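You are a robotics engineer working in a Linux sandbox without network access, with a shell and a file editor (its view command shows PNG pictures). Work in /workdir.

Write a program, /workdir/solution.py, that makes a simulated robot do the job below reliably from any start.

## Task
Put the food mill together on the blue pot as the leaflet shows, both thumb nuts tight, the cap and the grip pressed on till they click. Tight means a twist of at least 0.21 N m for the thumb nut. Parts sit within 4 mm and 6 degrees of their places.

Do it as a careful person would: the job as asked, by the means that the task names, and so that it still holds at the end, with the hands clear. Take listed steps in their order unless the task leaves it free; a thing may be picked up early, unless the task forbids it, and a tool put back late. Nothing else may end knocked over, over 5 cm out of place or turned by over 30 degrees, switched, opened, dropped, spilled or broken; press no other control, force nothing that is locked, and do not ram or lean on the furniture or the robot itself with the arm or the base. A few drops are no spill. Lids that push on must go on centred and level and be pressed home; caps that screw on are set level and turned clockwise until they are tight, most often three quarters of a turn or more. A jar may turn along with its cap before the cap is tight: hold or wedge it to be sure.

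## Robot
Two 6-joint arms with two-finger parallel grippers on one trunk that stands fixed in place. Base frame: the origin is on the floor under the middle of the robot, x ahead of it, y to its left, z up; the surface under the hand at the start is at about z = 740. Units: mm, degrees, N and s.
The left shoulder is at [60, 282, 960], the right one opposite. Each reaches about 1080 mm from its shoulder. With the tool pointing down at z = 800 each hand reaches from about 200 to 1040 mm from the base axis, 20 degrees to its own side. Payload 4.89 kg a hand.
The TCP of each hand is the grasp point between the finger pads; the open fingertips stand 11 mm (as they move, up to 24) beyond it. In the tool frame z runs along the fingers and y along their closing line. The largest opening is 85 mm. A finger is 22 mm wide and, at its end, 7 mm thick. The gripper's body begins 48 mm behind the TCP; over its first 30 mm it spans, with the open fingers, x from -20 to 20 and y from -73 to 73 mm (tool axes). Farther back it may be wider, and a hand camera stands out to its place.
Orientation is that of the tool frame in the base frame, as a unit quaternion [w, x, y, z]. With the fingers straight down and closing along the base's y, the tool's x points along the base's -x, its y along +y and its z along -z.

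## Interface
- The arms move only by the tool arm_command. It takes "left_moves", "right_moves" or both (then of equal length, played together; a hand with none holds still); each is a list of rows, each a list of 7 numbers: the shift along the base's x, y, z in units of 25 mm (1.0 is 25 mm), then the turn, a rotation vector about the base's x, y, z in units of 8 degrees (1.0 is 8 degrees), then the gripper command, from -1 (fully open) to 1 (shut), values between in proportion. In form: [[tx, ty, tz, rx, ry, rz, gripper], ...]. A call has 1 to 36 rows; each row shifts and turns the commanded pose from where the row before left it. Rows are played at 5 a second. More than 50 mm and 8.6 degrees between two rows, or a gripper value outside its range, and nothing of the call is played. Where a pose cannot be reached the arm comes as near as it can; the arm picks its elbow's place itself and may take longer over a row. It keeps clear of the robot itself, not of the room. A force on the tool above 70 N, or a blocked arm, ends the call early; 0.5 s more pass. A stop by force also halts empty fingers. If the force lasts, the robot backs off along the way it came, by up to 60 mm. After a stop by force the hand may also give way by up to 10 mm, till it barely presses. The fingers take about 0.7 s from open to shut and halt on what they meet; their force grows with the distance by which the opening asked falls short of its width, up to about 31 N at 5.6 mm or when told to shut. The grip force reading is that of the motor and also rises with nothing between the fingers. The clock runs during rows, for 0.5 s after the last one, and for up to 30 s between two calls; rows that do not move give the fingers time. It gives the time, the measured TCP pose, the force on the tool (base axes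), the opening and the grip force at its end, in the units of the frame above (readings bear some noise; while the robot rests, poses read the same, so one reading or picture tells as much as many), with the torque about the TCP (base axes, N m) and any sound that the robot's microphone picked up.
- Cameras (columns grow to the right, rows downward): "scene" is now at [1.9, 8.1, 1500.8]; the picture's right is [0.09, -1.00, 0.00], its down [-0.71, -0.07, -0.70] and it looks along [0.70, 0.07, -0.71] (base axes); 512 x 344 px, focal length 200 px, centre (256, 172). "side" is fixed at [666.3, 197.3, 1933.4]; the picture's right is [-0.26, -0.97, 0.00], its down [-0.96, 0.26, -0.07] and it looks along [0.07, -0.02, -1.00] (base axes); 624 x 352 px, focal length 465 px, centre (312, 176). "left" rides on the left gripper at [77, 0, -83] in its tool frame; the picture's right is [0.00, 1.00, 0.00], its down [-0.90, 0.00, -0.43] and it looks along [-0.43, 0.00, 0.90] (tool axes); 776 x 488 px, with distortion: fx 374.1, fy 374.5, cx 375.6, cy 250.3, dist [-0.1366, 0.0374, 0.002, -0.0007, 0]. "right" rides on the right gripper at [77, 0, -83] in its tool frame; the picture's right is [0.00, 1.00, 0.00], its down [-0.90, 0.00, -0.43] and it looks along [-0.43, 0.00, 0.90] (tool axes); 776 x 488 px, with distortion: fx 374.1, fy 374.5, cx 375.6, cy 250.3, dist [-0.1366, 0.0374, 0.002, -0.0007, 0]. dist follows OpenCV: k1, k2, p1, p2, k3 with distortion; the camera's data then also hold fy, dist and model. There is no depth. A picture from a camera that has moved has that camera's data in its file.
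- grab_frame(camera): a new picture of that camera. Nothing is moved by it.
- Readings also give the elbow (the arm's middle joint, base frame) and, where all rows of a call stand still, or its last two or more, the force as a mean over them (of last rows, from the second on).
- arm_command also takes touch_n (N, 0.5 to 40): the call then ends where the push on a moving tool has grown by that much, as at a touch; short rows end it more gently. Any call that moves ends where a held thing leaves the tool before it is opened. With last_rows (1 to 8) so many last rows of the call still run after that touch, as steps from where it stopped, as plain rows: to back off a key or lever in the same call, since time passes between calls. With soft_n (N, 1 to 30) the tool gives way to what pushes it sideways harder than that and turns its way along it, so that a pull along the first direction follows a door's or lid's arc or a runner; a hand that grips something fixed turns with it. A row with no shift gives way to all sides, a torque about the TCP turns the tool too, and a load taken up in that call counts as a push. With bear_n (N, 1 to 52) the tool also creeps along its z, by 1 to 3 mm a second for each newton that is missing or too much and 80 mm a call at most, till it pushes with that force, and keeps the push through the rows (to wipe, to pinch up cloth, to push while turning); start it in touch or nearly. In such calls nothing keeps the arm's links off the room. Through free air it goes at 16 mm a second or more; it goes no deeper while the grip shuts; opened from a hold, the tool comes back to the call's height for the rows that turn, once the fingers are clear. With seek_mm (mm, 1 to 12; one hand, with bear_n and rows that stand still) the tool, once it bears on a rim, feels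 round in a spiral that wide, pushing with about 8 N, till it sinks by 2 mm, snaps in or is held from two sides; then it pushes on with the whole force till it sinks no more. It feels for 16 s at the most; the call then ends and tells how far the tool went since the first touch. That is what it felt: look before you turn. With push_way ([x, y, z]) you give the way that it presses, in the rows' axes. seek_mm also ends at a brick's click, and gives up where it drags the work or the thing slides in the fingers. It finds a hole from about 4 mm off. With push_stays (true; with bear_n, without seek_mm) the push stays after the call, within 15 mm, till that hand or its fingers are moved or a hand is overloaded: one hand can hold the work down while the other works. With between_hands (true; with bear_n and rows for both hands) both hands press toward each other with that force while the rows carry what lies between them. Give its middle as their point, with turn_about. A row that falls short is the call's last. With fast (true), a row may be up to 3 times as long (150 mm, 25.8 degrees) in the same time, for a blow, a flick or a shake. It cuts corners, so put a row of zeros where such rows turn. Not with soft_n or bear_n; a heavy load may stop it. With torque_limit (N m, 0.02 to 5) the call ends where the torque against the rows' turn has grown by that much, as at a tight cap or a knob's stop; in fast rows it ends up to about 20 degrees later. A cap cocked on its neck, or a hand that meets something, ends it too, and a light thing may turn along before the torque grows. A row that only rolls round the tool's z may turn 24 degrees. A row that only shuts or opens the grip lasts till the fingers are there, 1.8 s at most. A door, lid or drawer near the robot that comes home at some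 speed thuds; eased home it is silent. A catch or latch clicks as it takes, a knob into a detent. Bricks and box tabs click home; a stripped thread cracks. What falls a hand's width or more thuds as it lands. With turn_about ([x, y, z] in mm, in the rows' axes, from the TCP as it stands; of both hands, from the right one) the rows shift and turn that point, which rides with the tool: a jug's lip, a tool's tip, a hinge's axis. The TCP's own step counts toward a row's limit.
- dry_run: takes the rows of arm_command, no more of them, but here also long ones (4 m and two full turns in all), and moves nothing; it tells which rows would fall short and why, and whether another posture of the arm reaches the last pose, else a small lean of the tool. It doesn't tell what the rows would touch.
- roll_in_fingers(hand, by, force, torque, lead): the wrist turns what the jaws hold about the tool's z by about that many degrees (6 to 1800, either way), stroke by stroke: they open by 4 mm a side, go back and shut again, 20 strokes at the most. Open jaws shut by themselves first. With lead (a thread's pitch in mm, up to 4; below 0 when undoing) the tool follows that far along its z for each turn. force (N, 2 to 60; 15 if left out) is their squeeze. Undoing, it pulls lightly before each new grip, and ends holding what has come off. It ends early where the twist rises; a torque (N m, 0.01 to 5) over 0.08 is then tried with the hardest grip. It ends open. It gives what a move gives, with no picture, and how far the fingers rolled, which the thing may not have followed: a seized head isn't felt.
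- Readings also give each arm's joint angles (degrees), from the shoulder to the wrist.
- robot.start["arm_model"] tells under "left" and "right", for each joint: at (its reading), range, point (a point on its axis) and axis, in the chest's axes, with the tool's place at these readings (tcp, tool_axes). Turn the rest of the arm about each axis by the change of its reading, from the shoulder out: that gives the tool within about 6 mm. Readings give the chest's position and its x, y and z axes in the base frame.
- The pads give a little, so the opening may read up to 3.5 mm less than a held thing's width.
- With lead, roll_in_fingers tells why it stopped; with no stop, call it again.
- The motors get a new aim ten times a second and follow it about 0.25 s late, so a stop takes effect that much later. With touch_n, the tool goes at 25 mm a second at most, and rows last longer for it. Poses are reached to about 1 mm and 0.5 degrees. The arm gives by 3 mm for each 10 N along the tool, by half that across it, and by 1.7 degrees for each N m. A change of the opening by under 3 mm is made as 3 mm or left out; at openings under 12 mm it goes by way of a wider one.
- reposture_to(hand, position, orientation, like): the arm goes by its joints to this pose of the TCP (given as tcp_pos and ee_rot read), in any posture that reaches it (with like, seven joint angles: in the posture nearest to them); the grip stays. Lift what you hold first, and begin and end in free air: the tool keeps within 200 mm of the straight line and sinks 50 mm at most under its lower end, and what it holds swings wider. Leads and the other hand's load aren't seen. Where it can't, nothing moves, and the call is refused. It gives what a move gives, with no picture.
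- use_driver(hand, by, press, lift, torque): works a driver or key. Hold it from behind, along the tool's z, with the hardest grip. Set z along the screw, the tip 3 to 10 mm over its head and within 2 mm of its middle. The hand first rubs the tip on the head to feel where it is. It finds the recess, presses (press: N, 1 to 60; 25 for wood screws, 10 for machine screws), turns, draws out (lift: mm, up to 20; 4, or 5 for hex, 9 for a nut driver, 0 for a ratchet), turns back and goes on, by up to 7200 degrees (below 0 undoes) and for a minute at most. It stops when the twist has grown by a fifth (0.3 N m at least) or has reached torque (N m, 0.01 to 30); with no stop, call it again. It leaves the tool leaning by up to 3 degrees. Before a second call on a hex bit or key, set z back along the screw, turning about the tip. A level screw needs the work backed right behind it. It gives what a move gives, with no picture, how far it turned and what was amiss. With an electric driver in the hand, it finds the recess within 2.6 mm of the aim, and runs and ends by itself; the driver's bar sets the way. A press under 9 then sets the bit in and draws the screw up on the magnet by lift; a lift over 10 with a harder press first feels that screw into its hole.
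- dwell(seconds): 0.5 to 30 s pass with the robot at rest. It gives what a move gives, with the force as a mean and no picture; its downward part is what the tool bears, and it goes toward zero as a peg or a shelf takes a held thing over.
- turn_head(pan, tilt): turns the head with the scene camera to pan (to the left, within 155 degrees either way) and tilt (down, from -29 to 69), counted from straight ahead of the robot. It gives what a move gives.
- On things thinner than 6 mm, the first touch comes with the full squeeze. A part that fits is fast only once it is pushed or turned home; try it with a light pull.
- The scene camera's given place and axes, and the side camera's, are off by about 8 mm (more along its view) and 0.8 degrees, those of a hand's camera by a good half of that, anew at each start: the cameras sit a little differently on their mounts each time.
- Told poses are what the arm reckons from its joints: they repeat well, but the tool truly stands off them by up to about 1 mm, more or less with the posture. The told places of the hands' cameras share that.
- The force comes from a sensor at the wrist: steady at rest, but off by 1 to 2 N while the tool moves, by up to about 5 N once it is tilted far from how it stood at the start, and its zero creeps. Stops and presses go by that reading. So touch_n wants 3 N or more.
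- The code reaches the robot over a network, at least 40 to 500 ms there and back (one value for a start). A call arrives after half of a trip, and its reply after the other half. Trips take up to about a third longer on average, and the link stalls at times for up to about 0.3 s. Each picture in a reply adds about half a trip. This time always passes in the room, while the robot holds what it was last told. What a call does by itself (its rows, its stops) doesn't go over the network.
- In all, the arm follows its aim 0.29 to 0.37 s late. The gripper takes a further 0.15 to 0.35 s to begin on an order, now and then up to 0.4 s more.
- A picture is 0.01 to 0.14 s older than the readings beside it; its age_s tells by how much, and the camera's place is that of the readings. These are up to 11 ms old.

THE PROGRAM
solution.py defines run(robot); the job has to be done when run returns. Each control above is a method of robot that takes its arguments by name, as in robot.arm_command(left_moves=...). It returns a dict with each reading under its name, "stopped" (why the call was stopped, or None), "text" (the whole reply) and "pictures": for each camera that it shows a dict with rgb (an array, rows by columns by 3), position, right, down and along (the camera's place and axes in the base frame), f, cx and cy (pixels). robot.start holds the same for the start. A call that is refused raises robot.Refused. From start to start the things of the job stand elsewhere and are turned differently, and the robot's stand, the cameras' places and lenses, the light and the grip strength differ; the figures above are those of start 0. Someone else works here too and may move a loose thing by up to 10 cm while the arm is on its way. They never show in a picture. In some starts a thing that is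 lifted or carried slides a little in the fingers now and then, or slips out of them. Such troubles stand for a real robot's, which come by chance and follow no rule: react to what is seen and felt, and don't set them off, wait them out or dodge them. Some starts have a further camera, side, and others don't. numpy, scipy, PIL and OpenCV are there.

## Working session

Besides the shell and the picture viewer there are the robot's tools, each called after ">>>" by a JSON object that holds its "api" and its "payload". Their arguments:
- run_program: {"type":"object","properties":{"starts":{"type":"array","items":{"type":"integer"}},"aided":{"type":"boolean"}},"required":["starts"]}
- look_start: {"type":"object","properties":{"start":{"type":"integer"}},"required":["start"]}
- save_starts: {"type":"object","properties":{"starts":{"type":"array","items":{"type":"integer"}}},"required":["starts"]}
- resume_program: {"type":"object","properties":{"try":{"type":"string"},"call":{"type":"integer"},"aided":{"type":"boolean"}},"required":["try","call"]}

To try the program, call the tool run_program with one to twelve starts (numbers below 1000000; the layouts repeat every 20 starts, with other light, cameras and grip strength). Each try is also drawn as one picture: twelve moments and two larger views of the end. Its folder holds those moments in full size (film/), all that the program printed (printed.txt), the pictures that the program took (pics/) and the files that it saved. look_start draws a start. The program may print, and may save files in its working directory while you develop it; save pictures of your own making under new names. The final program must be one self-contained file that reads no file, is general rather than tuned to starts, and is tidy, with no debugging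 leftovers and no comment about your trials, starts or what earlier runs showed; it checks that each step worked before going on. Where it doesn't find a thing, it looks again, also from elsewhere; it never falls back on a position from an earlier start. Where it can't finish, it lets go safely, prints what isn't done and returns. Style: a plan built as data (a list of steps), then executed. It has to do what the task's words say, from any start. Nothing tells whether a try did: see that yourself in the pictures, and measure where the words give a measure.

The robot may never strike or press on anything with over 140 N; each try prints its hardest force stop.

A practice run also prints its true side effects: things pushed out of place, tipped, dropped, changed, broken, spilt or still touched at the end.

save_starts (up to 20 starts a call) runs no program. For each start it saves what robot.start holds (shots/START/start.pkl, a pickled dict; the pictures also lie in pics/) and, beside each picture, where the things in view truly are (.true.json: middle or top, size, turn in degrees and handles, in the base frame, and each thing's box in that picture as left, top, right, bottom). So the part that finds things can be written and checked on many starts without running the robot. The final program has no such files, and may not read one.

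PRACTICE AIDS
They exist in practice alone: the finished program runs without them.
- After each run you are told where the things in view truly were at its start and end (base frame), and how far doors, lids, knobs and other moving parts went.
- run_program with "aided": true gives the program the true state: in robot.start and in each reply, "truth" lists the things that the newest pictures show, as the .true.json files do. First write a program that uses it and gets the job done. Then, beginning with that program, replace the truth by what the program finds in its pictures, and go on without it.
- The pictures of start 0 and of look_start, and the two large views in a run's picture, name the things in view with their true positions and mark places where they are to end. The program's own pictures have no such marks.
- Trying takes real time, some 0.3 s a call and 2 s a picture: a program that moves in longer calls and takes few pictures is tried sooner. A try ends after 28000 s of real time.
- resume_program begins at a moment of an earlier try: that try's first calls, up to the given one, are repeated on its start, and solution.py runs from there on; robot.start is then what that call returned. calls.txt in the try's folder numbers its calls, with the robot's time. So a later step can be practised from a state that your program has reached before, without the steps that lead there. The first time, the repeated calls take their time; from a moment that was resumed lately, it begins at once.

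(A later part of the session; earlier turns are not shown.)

View /tmp/m.png

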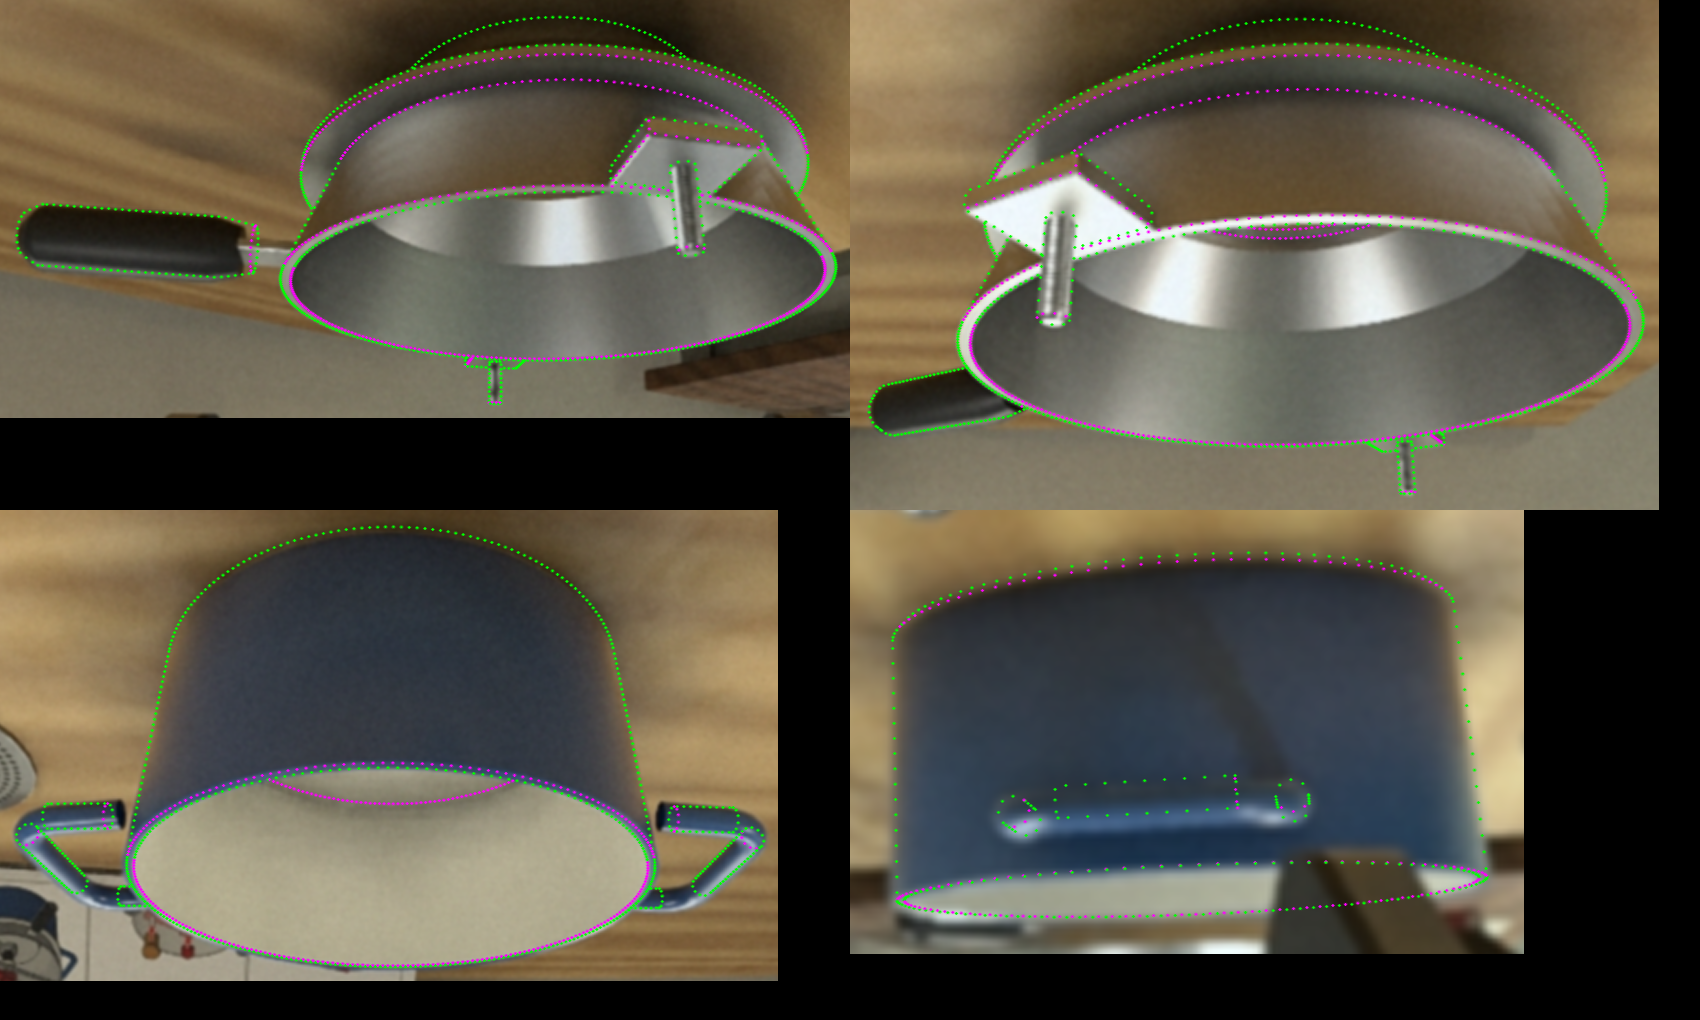

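```bash
cd /workdir && ls -la . src dev runs | head -100
```

```text
.:
total 40
drwxr-xr-x  8 agent agent 4096 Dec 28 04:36 .
drwxr-xr-x 22 root  root  4096 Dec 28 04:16 ..
drwxr-xr-x  2 agent agent 4096 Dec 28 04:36 dev
drwxr-xr-x  2 agent agent 4096 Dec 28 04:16 pics
drwxr-xr-x 19 agent agent 4096 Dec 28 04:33 runs
drwxr-xr-x 22 agent agent 4096 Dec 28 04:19 shots
-rw-r--r--  1 agent agent 3617 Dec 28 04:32 solution.py
drwxr-xr-x  2 agent agent 4096 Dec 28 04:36 src
drwxr-xr-x  3 agent agent 4096 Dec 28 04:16 start0

dev:
total 40
drwxr-xr-x 2 agent agent 4096 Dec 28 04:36 .
drwxr-xr-x 8 agent agent 4096 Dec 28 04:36 ..
-rw-r--r-- 1 agent agent 2193 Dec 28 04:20 base0.py
-rw-r--r-- 1 agent agent 4674 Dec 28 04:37 dims.pkl
-rw-r--r-- 1 agent agent 4742 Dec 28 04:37 dims.py
-rw-r--r-- 1 agent agent 2545 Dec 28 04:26 dv.py
-rw-r--r-- 1 agent agent 2111 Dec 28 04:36 ld.py
-rw-r--r-- 1 agent agent  873 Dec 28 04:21 mont.py

runs:
total 76
drwxr-xr-x 19 agent agent 4096 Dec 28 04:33 .
drwxr-xr-x  8 agent agent 4096 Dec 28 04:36 ..
drwxr-xr-x  4 agent agent 4096 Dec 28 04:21 002_start0
drwxr-xr-x  4 agent agent 4096 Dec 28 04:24 003_start0
drwxr-xr-x  4 agent agent 4096 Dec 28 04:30 004_start0
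drwxr-xr-x  4 agent agent 4096 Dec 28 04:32 005_start0
drwxr-xr-x  4 agent agent 4096 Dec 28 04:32 005_start21
drwxr-xr-x  4 agent agent 4096 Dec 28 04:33 006_start105
drwxr-xr-x  4 agent agent 4096 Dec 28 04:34 006_start126
drwxr-xr-x  4 agent agent 4096 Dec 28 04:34 006_start147
drwxr-xr-x  4 agent agent 4096 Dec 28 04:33 006_start168
drwxr-xr-x  4 agent agent 4096 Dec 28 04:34 006_start189
drwxr-xr-x  4 agent agent 4096 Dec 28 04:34 006_start210
drwxr-xr-x  4 agent agent 4096 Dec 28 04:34 006_start231
drwxr-xr-x  4 agent agent 4096 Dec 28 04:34 006_start252
drwxr-xr-x  4 agent agent 4096 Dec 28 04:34 006_start273
drwxr-xr-x  4 agent agent 4096 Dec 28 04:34 006_start42
drwxr-xr-x  4 agent agent 4096 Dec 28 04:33 006_start63
drwxr-xr-x  4 agent agent 4096 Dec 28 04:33 006_start84

src:
total 36
drwxr-xr-x 2 agent agent 4096 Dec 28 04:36 .
drwxr-xr-x 8 agent agent 4096 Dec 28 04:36 ..
-rw-r--r-- 1 agent agent 9315 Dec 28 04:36 10_geometry.py
-rw-r--r-- 1 agent agent 4531 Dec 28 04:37 20_shapes.py
-rw-r--r-- 1 agent agent 6644 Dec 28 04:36 30_fit.py
```

```bash
cd /workdir && cat src/10_geometry.py src/20_shapes.py
```

```text
import math

import cv2
import numpy as np
from scipy import ndimage
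from scipy.spatial.transform import Rotation


# ----------------------------------------------------------------------------------------------
# Poses: 4 x 4 matrices, in mm; angles are in degrees
# ----------------------------------------------------------------------------------------------

def shift(x=0.0, y=0.0, z=0.0):
    pose = np.eye(4)
    pose[:3, 3] = x, y, z
    return pose


def turn(x=0.0, y=0.0, z=0.0):
    """The turn by a rotation vector."""
    pose = np.eye(4)
    pose[:3, :3] = cv2.Rodrigues(np.radians([x, y, z], dtype=float))[0]
    return pose


def inv(pose):
    return np.linalg.inv(pose)


def apply(pose, points):
    return np.asarray(points, float) @ pose[:3, :3].T + pose[:3, 3]


def unit(vectors):
    return vectors / (np.linalg.norm(vectors, axis=-1, keepdims=True) + 1e-12)


def wrap(angle):
    return (angle + 180.0) % 360.0 - 180.0


def heading(pose, axis=0):
    return math.degrees(math.atan2(pose[1, axis], pose[0, axis]))


def lean(pose):
    """The angle between a pose's z and the vertical."""
    return math.degrees(math.acos(np.clip(pose[2, 2], -1, 1)))


def offset(start, end):
    """The shift and the rotation vector that lead from one pose to another."""
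    spin = Rotation.from_matrix(end[:3, :3] @ start[:3, :3].T).as_rotvec(degrees=True)
    return np.r_[end[:3, 3] - start[:3, 3], spin]


def nudged(pose, step):
    """The pose after a shift and a turn about its own origin; undoes offset()."""
    moved = turn(*step[3:]) @ pose
    moved[:3, 3] = pose[:3, 3] + step[:3]
    return moved


def raised(pose, height):
    return shift(z=height) @ pose


def apart(a, b):
    """The level distance between two poses."""
    return math.hypot(*(a[:2, 3] - b[:2, 3]))


# ----------------------------------------------------------------------------------------------
# Solids. Each tells its edges as seen from an eye, which rays it blocks, and how far points are
# from it.
# ----------------------------------------------------------------------------------------------

CREASE, OUTLINE = 0.4, 1.0      # how much an edge inside a silhouette counts, and one on it
SKIN = 0.4                      # a ray is not blocked by the surface that it starts from


def line(a, b, step):
    a, b = np.asarray(a, float), np.asarray(b, float)
    count = max(1, round(np.linalg.norm(b - a) / step))
    share = (np.arange(count)[:, None] + 0.5) / count
    return a + share * (b - a), np.tile(unit(b - a), (count, 1))


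def stack(curves):
    points, tangents, weights = zip(*curves)
    weights = [np.broadcast_to(w, len(p)) for w, p in zip(weights, points)]
    return np.vstack(points), np.vstack(tangents), np.concatenate(weights)


class Box:
    def __init__(self, xs, ys, zs, at=np.eye(4), drawn=True):
        self.low, self.high = np.array([sorted(xs), sorted(ys), sorted(zs)], float).T
        self.at, self.drawn = at, drawn

    def edges(self, eye, step):
        facing = np.array([eye < self.low, eye > self.high])
        bounds = np.array([self.low, self.high])
        curves = []
        for axis in range(3):
            u, v = (axis + 1) % 3, (axis + 2) % 3
            for i, j in ((0, 0), (0, 1), (1, 0), (1, 1)):
                ends = bounds.copy()
                ends[:, u], ends[:, v] = bounds[i, u], bounds[j, v]
                lit = int(facing[i, u]) + int(facing[j, v])
                curves.append((*line(*ends, step), (0.0, OUTLINE, CREASE)[lit]))
        return stack(curves)

    def blocks(self, starts, ways):
        ways = np.where(np.abs(ways) < 1e-9, 1e-9, ways)
        a, b = (self.low - starts) / ways, (self.high - starts) / ways
        enter, leave = np.minimum(a, b).max(1), np.maximum(a, b).min(1)
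        return (leave > SKIN) & (leave > enter + 0.05)

    def gap(self, points):
        beyond = np.maximum(self.low - points, points - self.high)
        return np.linalg.norm(np.maximum(beyond, 0), axis=-1)


class Lathe:
    """A turned solid. Its section is a loop of (radius, height) that runs up the outer side."""

    def __init__(self, section, at=np.eye(4), drawn=True):
        self.at, self.drawn = at, drawn
        self.a = np.array(section, float)
        self.b = np.roll(self.a, -1, 0)
        self.normals = unit((self.b - self.a)[:, ::-1] * [1, -1])

    def edges(self, eye, step):
        away, bearing = math.hypot(eye[0], eye[1]) + 1e-9, math.atan2(eye[1], eye[0])
        curves = []
        for k, ((r, z), (r2, z2)) in enumerate(zip(self.a, self.b)):
            before, after = self.normals[k - 1], self.normals[k]
            if r > 0:
                count = max(8, round(2 * math.pi * r / step))
                angle = np.arange(count) * 2 * math.pi / count
                cos, sin = np.cos(angle), np.sin(angle)
                sight = np.c_[eye[0] * cos + eye[1] * sin - r, np.full(count, eye[2] - z)]
                lit = (sight @ before > 0).astype(int) + (sight @ after > 0)
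                weight = np.array([0.0, OUTLINE, CREASE * (before @ after < 0.8)])[lit]
                curves.append((np.c_[r * cos, r * sin, np.full(count, z)],
                               np.c_[-sin, cos, np.zeros(count)], weight))
            if abs(after[0]) > 1e-3 and max(r, r2) > 0:
                cos = (r - after[1] * (eye[2] - z) / after[0]) / away
                for side in (-1, 1):
                    angle = bearing + side * math.acos(np.clip(cos, -1, 1))
                    out = np.array([math.cos(angle), math.sin(angle)])
                    seen = abs(cos) < 1 and after[0] > 0
                    curves.append((*line([*out * r, z], [*out * r2, z2], step), OUTLINE * seen))
        return stack(curves)

    def blocks(self, starts, ways):
        hit = np.zeros(len(starts), bool)
        rise = np.where(np.abs(ways[:, 2]) < 1e-9, 1e-9, ways[:, 2])
        for (r, z), (r2, z2) in zip(self.a, self.b):
            if z == z2:
                t = (z - starts[:, 2]) / rise
                radius = np.linalg.norm(starts[:, :2] + t[:, None] * ways[:, :2], axis=1)
                hit |= (t > SKIN) & (radius > min(r, r2)) & (radius < max(r, r2))
            elif max(r, r2) > 0:
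                slope = (r2 - r) / (z2 - z)
                here = r + slope * (starts[:, 2] - z)
                a = (ways[:, :2] ** 2).sum(1) - (slope * rise) ** 2 + 1e-12
                b = (starts[:, :2] * ways[:, :2]).sum(1) - here * slope * rise
                root = b * b - a * ((starts[:, :2] ** 2).sum(1) - here ** 2)
                for side in (-1, 1):
                    t = (side * np.sqrt(np.abs(root)) - b) / a
                    share = (starts[:, 2] + t * rise - z) / (z2 - z)
                    hit |= (root > 1e-6) & (t > SKIN) & (share > 0) & (share < 1)
        return hit

    def gap(self, points):
        flat = np.stack([np.hypot(points[..., 0], points[..., 1]), points[..., 2]], -1)[..., None, :]
        along = self.b - self.a
        share = np.clip(((flat - self.a) * along).sum(-1) / (along ** 2).sum(-1), 0, 1)
        return np.linalg.norm(flat - self.a - share[..., None] * along, axis=-1).min(-1)


class Blade(Lathe):
    """A spiral plate that climbs from `low` to `high` over `sweep` degrees, starting at x."""

    def __init__(self, inner, outer, low, high, sweep):
        super().__init__([(inner, 0), (outer, 0), (outer, high), (inner, high)])
        self.inner, self.outer, self.low, self.high = inner, outer, low, high
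        self.sweep = math.radians(sweep)

    def point(self, radius, angle):
        height = self.low + (self.high - self.low) * angle / self.sweep
        return np.stack([radius * np.cos(angle), radius * np.sin(angle), height], -1)

    def edges(self, eye, step):
        angle = np.linspace(0, self.sweep, round(self.outer * self.sweep / step))
        rim = self.point(self.outer, angle)
        curves = [(rim, unit(self.point(self.outer, angle + 1e-3) - rim), OUTLINE)]
        for end in (0.0, self.sweep):
            ends = self.point(self.inner, end), self.point(self.outer, end)
            curves.append((*line(*ends, step), OUTLINE))
        return stack(curves)

    def blocks(self, starts, ways):
        hit = np.zeros(len(starts), bool)
        rise = np.where(np.abs(ways[:, 2]) < 1e-9, 1e-9, ways[:, 2])
        for height in np.linspace(self.low, self.high, 12):
            t = (height - starts[:, 2]) / rise
            x, y = (starts[:, :2] + t[:, None] * ways[:, :2]).T
            angle, radius = np.arctan2(y, x) % (2 * math.pi), np.hypot(x, y)
            level = np.abs(self.point(1.0, angle)[:, 2] - height) < 1.3
            hit |= (t > 5) & level & (radius < self.outer) & (angle < self.sweep)
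        return hit


def rod(radius, low, high, **more):
    return Lathe([(0, low), (radius, low), (radius, high), (0, high)], **more)


def blocked(solids, pose, points, eye):
    """Which of the points do these solids, standing at `pose`, hide from the eye?"""
    hidden = np.zeros(len(points), bool)
    for solid in solids:
        back = inv(pose @ solid.at)
        starts = apply(back, points)
        hidden |= solid.blocks(starts, unit(apply(back, eye) - starts))
    return hidden


def gap(solids, pose, points):
    return np.min([solid.gap(apply(inv(pose @ solid.at), points)) for solid in solids], 0)


# ----------------------------------------------------------------------------------------------
# The shapes of the hand and of the parts. A part's origin is under its axis, at its foot.
# ----------------------------------------------------------------------------------------------

def tip_reach(width):
    """How far the fingertips stand beyond the TCP at an opening."""
    return math.sqrt(57.15 ** 2 - (width / 2 - 5.2) ** 2) - 32.6


def pads(width):
    tip = tip_reach(width)
    return [Box((-11, 11), (side * width / 2, side * (width / 2 + 7.4)), (tip - 37.5, tip))
            for side in (-1, 1)]


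def hand_solids(width):
    """What of the hand its own camera sees, a little oversize."""
    tip, half = tip_reach(width), width / 2
    solids = [Box((-30, 30), (-75, 75), (-80, -47))]
    for side in (-1, 1):
        solids += [Box((-11.5, 11.5), (side * (half - 0.3), side * (half + 8)), (tip - 38, tip + 0.5)),
                   Box((-9, 9), (side * (half + 7), side * (half + 17)), (tip - 40, tip - 8)),
                   Box((-19, 19), (side * (half - 0.3), side * (half + 42)), (-50, tip - 37))]
    return solids


def along_x(y, z):
    return shift(0, y, z) @ turn(y=90)


def along_y(x, z):
    return shift(x, 0, z) @ turn(x=-90)


def shapes(d):
    S = {}
    S["pot"] = [Lathe([(0, 0), (d["pb"], 0), (d["p0"], d["pz"]), (d["pr"], d["ph"]), (d["pi"], d["ph"]), (d["pi"], 9), (82, 3), (0, 3)])] + [
        rod(d["phr"], -22, 22, at=along_y(side * d["phx"], d["phz"])) for side in (-1, 1)] + [
        rod(d["phr"], *sorted((side * 90, side * 110)), at=along_x(y * d["phy"], d["phz"])) for side in (-1, 1) for y in (-1, 1)]
    S["bowl"] = [Lathe([(d["b0"], 0), (63, 0), (84, d["bfu"]), (d["bf"], d["bfu"]), (d["bf"], d["bfz"]), (d["bw"], d["bfz"]), (d["br"], d["bh"]), (d["bi"], d["bh"]),
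                        (d["bm"], d["bmz"]), (d["bs"], d["bsz"]), (d["bs"], d["blz"]), (d["b0"], d["blz"])])] + [
        Box((side * 99, side * d["lx"]), (-d["ly"], d["ly"]), (d["lz"] - 4, d["lz"])) for side in (-1, 1)] + [
        rod(3, d["lz"], d["sz"], at=shift(side * d["sx"])) for side in (-1, 1)] + [
        Lathe([(0, d["he"]), (8, d["he"]), (d["hr"], d["he"] + 5), (d["hr"], -122), (8.5, -110), (0, -110)], at=along_y(0, d["hz"]))]
    S["disc"] = [Lathe([(0, 0), (d["dr"], 0), (d["dr"], d["dt"]), (d["dp"], d["dt"]), (d["dp"], 20), (4, d["dh"]), (0, d["dh"])])]
    S["sweeper"] = [Lathe([(0, 0), (d["wh"], 0), (d["wh"], 30), (14, d["wz"]), (d["ws"], d["wz"]), (d["ws"], 89), (0, 89)]),
                    Box((-d["wq"], d["wq"]), (-d["wq"], d["wq"]), (89, 106)), rod(d["wt"], 106, 117), Blade(17, d["wr"], d["wl"], d["wu"], d["wa"])]
    S["spring"] = [Lathe([(d["si"], 0), (d["so"], 0), (d["so"], d["sh"]), (d["si"], d["sh"])])]
    S["collar"] = [Lathe([(d["ci"], 0), (d["co"], 0), (d["co"], d["ch"]), (d["ci"], d["ch"])])]
    S["bar"] = [Box((-d["ax"], d["ax"]), (-d["ay"], d["ay"]), (0, d["az"])), Lathe([(d["ai"], 0), (d["ao"], 0), (d["ao"], d["ah"]), (d["ai"], d["ah"])])] + [
        rod(d["ae"], d["az"] - 0.01, d["az"], at=shift(side * d["aex"])) for side in (-1, 1)]
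    S["nut"] = [Lathe([(d["ni"], 0), (d["nb"], 0), (d["nb"], d["nz"]), (d["no"], d["nz"]), (d["no"], d["nc"]), (d["nt"], d["nh"]), (d["ni"], d["nh"])])]
    S["crank"] = [Box((-d["kq"], d["kq"]), (-d["kq"], d["kq"]), (0, d["kh"])), Box((12, d["kx"]), (-d["ky"], d["ky"]), (d["k0"], d["kz"])),
                  rod(d["kp"], d["kz"], d["kt"], at=shift(d["kpx"])), Box((-d["ki"], d["ki"]), (-d["ki"], d["ki"]), (d["kh"] - 0.01, d["kh"]))]
    S["cap"] = [Lathe([(0, 0), (d["qr"], 0), (d["qr"], d["qz"]), (8, d["qm"]), (0, d["qh"])])]
    S["grip"] = [Lathe([(4, 0), (d["g0"], 0), (d["g1"], d["gz1"]), (d["g2"], d["gz2"]), (d["g2"], d["gz3"]), (d["g3"], d["gz4"]), (0, d["gh"]), (0, 24), (4, 24)])]
    return S


DIMS = dict(pb=84, p0=90, pz=6, pr=90, ph=85, pi=87, phr=5, phx=124.5, phz=72, phy=35,
            b0=53, bf=99, bfu=39, bfz=42, bw=85, br=99, bh=80, bi=96, bm=81, bmz=40, bs=61, bsz=7, blz=3, lx=123, ly=14, lz=80, sz=101, sx=110, he=-190, hr=11, hz=68,
            dr=60, dt=3, dp=6, dh=23, wh=17, wz=34, ws=5, wq=3.5, wt=2.7, wr=56, wl=2, wu=25, wa=330, si=7, so=9.8, sh=28, ci=5.4, co=14, ch=11,
            ax=124, ay=12, az=10, ai=5.5, ao=12, ah=16, ae=3.7, aex=110, ni=3.3, nb=9, nz=5, no=14.5, nc=15.5, nt=13, nh=17,
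            kq=12, kh=16, kx=82, ky=8, k0=1, kz=11, kp=4, kt=36, kpx=70, ki=3.8, qr=11, qz=14.5, qm=17, qh=19, g0=12.5, g1=12, gz1=28, g2=16, gz2=34, gz3=39, g3=13, gz4=44, gh=46)
```

```bash
cd /workdir && cat src/30_fit.py dev/ld.py dev/base0.py
```

```text
# ----------------------------------------------------------------------------------------------
# Fitting shapes to the edges in pictures
# ----------------------------------------------------------------------------------------------

class View:
    """A picture from a hand's camera, with the pose of the tool and its opening at the time."""

    def __init__(self, picture, hand, width):
        self.hand, self.width = hand, width
        self.tool = picture_pose(picture) @ inv(hand.told_mount)
        self.image = cv2.GaussianBlur(picture["rgb"].astype(np.float32), (0, 0), 0.7)
        self.focal = np.array([picture["f"], picture.get("fy", picture["f"])])
        self.centre = np.array([picture["cx"], picture["cy"]])
        self.lens = picture.get("dist", np.zeros(5))

    @property
    def pose(self):
        return self.tool @ self.hand.mount

    def pixels(self, points):
        local = apply(inv(self.pose), points)
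        depth = np.maximum(local[..., 2], 1.0)
        x, y = np.clip(local[..., 0] / depth, -2, 2), np.clip(local[..., 1] / depth, -2, 2)
        k1, k2, p1, p2, k3 = self.lens
        r2 = x * x + y * y
        scale = 1 + r2 * (k1 + r2 * (k2 + r2 * k3))
        bent = np.stack([x * scale + 2 * p1 * x * y + p2 * (r2 + 2 * x * x),
                         y * scale + 2 * p2 * x * y + p1 * (r2 + 2 * y * y)], -1)
        return bent * self.focal + self.centre

    def shows(self, pixels, margin=3):
        size = np.array(self.image.shape[1::-1])
        return np.all((pixels > margin) & (pixels < size - 1 - margin), -1)

    def colours(self, pixels):
        pixels = np.asarray(pixels, np.float32)
        if pixels.ndim == 2:
            return self.colours(pixels[None])[0]
        return cv2.remap(self.image, pixels[..., 0], pixels[..., 1], cv2.INTER_CUBIC,
                         borderMode=cv2.BORDER_REPLICATE)


def picture_pose(picture):
    pose = shift(*picture["position"])
    axes = np.array([picture["right"], picture["down"], picture["along"]], float).T
    pose[:3, :3] = Rotation.from_matrix(axes).as_matrix()
    return pose


class Trace:
    """The visible edge points of a shape in one view. `screens` are what else may hide them."""

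    def __init__(self, solids, pose, view, screens=(), spacing=3.0):
        eye = view.pose[:3, 3]
        step = spacing * np.linalg.norm(eye - pose[:3, 3]) / view.focal[0]
        curves = []
        for solid in solids:
            if solid.drawn:
                points, tangents, weights = solid.edges(apply(inv(pose @ solid.at), eye), step)
                curves.append((apply(solid.at, points), tangents @ solid.at[:3, :3].T, weights))
        points, tangents, weights = stack(curves)
        keep = (weights > 0) & view.shows(view.pixels(apply(pose, points)))
        for others, place in [(solids, pose), *screens]:
            keep[keep] = ~blocked(others, place, apply(pose, points[keep]), eye)
        self.view, self.keep = view, keep
        self.points, self.tangents, self.weights = points[keep], tangents[keep], weights[keep]

    def project(self, pose):
        """The edge points' pixels and the directions across the edges there."""
        points = apply(pose, self.points)
        pixels = self.view.pixels(points)
        along = unit(self.view.pixels(points + 0.1 * self.tangents @ pose[:3, :3].T) - pixels)
        return pixels, along[:, ::-1] * [1, -1]

    def match(self, pose, reach):
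        """For each point: how far across the picture's edge lies, in pixels, and how clear it is."""
        pixels, across = self.project(pose)
        if not len(pixels):
            return np.zeros(0), np.zeros(0), across
        taps = np.arange(-reach - 1.5, reach + 1.6, 0.5)
        strip = self.view.colours(pixels[:, None] + taps[None, :, None] * across[:, None])
        level = strip.mean((1, 2))[:, None] + 30.0
        slope = np.linalg.norm(strip[:, 2:] - strip[:, :-2], axis=2) / level
        left, middle, right = slope[:, :-2], slope[:, 1:-1], slope[:, 2:]
        peak = (middle >= left) & (middle > right)
        merit = peak * np.sqrt(middle) * np.exp(-0.5 * (taps[2:-2] / reach) ** 2)
        best = np.arange(len(pixels)), merit.argmax(1)
        bend = np.minimum(left[best] - 2 * middle[best] + right[best], -1e-6)
        miss = taps[2:-2][best[1]] + 0.25 * (left[best] - right[best]) / bend
        clear = np.clip((middle[best] - 0.02) / 0.10, 0, 1) * peak[best]
        return np.where(peak[best], miss, 0.0), clear, across

    def equations(self, pose, reach):
        """Weighted rows of the fit: the pull of a shift of each point, and what it misses."""
        miss, clear, across = self.match(pose, reach)
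        points = apply(pose, self.points)
        pixels = self.view.pixels(points)
        pull = np.stack([((self.view.pixels(points + 0.1 * axis) - pixels) * across).sum(1) / 0.1
                         for axis in np.eye(3)], 1)
        weight = np.sqrt(self.weights * clear / (1 + (miss / (0.3 * reach)) ** 2) ** 2)
        return points, pull * weight[:, None], miss * weight

    def support(self, pose, within=1.2):
        """The weight of the points that lie on an edge of the picture, and that of all."""
        miss, clear, _ = self.match(pose, 2.0)
        return np.array([(self.weights * clear * (np.abs(miss) < within)).sum(), self.weights.sum()])


def levers(points, pull, pivot, axes):
    """How the misses answer a shift along `axes` and a turn about them at `pivot`."""
    return np.c_[pull @ axes, np.radians(np.cross(points - pivot, pull)) @ axes]


def in_base(step, axes):
    return np.r_[axes @ step[:3], axes @ step[3:]]


def fit(solids, pose, views, slack, screens=(), reaches=(6, 3, 1.5), axes=np.eye(3)):
    """Pulls a shape onto its edges. `slack` is how far it may be off along and about `axes`.

    Returns the pose and the share of the shape's edges that the pictures bear out."""
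    slack = np.asarray(slack, float)
    moved = np.zeros(6)
    for reach in reaches:
        traces = [Trace(solids, pose, view, [(hand_solids(view.width), view.tool), *screens])
                  for view in views]
        for _ in range(4):
            rows = [trace.equations(pose, reach) for trace in traces]
            lever = np.vstack([levers(p, pull, pose[:3, 3], axes) for p, pull, _ in rows]) * slack
            miss = np.concatenate([row[2] for row in rows])
            step = np.linalg.solve(lever.T @ lever + np.eye(6), lever.T @ miss - moved)
            moved += step
            pose = nudged(pose, in_base(step * slack, axes))
    good, total = sum(trace.support(pose) for trace in traces)
    return pose, good / (total + 5.0)
import glob, pickle, json, sys, types, os
import numpy as np
np.set_printoptions(precision=2, suppress=True, linewidth=200)
sys.path.insert(0, '/workdir/dev')
import dv
exec(''.join(open(f).read() for f in sorted(glob.glob('/workdir/src/*.py'))))
NOM = shift(77, 0, -83.7) @ np.array([[0, -.9024, -.4309, 0], [1, 0, 0, 0], [0, -.4309, .9024, 0], [0, 0, 0, 1]])
NOM[:3, :3] = Rotation.from_matrix(NOM[:3, :3]).as_matrix()
class FH:
    def __init__(s, name, mount): s.name = name; s.told_mount = mount.copy(); s.mount = mount.copy()
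def told_mount0(h):
    d = pickle.load(open('/workdir/shots/0/start.pkl', 'rb'))
    T = shift(*d[h + '_tcp_pos']); T[:3, :3] = Rotation.from_matrix(np.array(d['arm_model'][h]['tool_axes']).T).as_matrix()
    return inv(T) @ picture_pose(d['pictures'][h])
NAMES = {'blue enamel pot': 'pot', 'food mill bowl': 'bowl', 'sieve disc': 'disc', 'spiral sweeper': 'sweeper', 'coil spring': 'spring', 'white collar': 'collar',
         'cross bar': 'bar', 'red crank': 'crank', 'thumb nut': 'nut', 'wooden grip': 'grip', 'red cap': 'cap', 'leaflet': 'leaflet'}
def true_pose(t):
    n = NAMES[t['name']]; c = t['centre']
    if n == 'grip' and t['tilt'] > 45:
        return None
    P = shift(*c) @ turn(z=t['yaw']) @ shift(z=-t['size'][2] / 2)
    if abs(P[2, 3] - 740) < 1.1: P[2, 3] = 740
    if n == 'bowl': P = P @ shift(y=45)
    if n == 'crank': P = P @ shift(x=-35)
    return P
def draw(view, items, box=None, s=3):
    im = cv2.resize(view.image.clip(0, 255).astype(np.uint8), None, fx=s, fy=s, interpolation=cv2.INTER_CUBIC)
    allp = []
    for solids, pose, *scr in items:
        t = Trace(solids, pose, view, scr[0] if scr else []); px, _ = t.project(pose); allp.append(px)
        for p, w in zip(px, t.weights): cv2.circle(im, tuple(((p + .5) * s * 16 - 8).astype(int)), 14, (0, 255, 0) if w > .9 else (255, 0, 255), -1, cv2.LINE_AA, 4)
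    if box == 'auto':
        a = np.vstack(allp); box = np.r_[a.min(0) - 8, a.max(0) + 8].clip(0, None) if len(a) else None
    if box is not None: b = (np.array(box) * s).astype(int); im = im[b[1]:b[3], b[0]:b[2]]
    return im
import math, time, pickle
import numpy as np, cv2
from scipy.spatial.transform import Rotation as Rot

DOWN = np.array([[-1., 0, 0], [0, 1, 0], [0, 0, -1]])
def rz(a): return Rot.from_euler('z', a, degrees=True).as_matrix()
def ry(a): return Rot.from_euler('y', a, degrees=True).as_matrix()
def rx(a): return Rot.from_euler('x', a, degrees=True).as_matrix()
def q2R(q): return Rot.from_quat([q[1], q[2], q[3], q[0]]).as_matrix()
CAM_AT = np.array([77., 0, -83]); CAM_ALONG = np.array([-0.4315, 0, 0.9021])
class Rig:
    def __init__(s, robot):
        s.r = robot; s.last = robot.start; s.g = {'left': -1., 'right': -1.}
        s.log = []
    def pos(s, h): return np.array(s.last[h + '_tcp_pos'], float)
    def R(s, h): return q2R(s.last[h + '_ee_rot'])
    def note(s, o, tag=''):
        s.last = {**s.last, **o}
        return o
    def rows(s, h, p, R=None, g=None, step=45., turn=8., p0=None, R0=None):
        p0 = s.pos(h) if p0 is None else p0; R0 = s.R(h) if R0 is None else R0
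        R = R0 if R is None else R
        d = np.asarray(p, float) - p0; w = np.degrees(Rot.from_matrix(R @ R0.T).as_rotvec())
        n = max(1, int(math.ceil(max(np.linalg.norm(d) / step, np.linalg.norm(w) / turn))))
        g = s.g[h] if g is None else g
        return [list(d / n / 25) + list(w / n / 8) + [g] for _ in range(n)]
    def play(s, h, rows, **kw):
        for i in range(0, len(rows), 36):
            o = s.note(s.r.arm_command(**{h + '_moves': [[float(x) for x in r] for r in rows[i:i + 36]]}, **kw))
            s.g[h] = rows[min(i + 35, len(rows) - 1)][6]
            if o['stopped']: break
        return o
    def move(s, h, p, R=None, g=None, step=45., turn=8., **kw):
        o = s.play(h, s.rows(h, p, R, g, step, turn), **kw)
        print('move', h, np.round(p, 1), '->', s.pos(h), 'F', o[h + '_wrist_force'], 'T', o[h + '_wrist_torque'], 'w', o[h + '_width'], o['stopped'], 't', o['time_s'], list(o.get('pictures', {})))
        return o
    def cam_pose(s, target, dist, R):
        along = R @ CAM_ALONG
        return np.asarray(target, float) - along * dist - R @ CAM_AT
    def snap(s, cam):
        o = s.note(s.r.grab_frame(camera=cam)); return o['pictures'][cam]
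```

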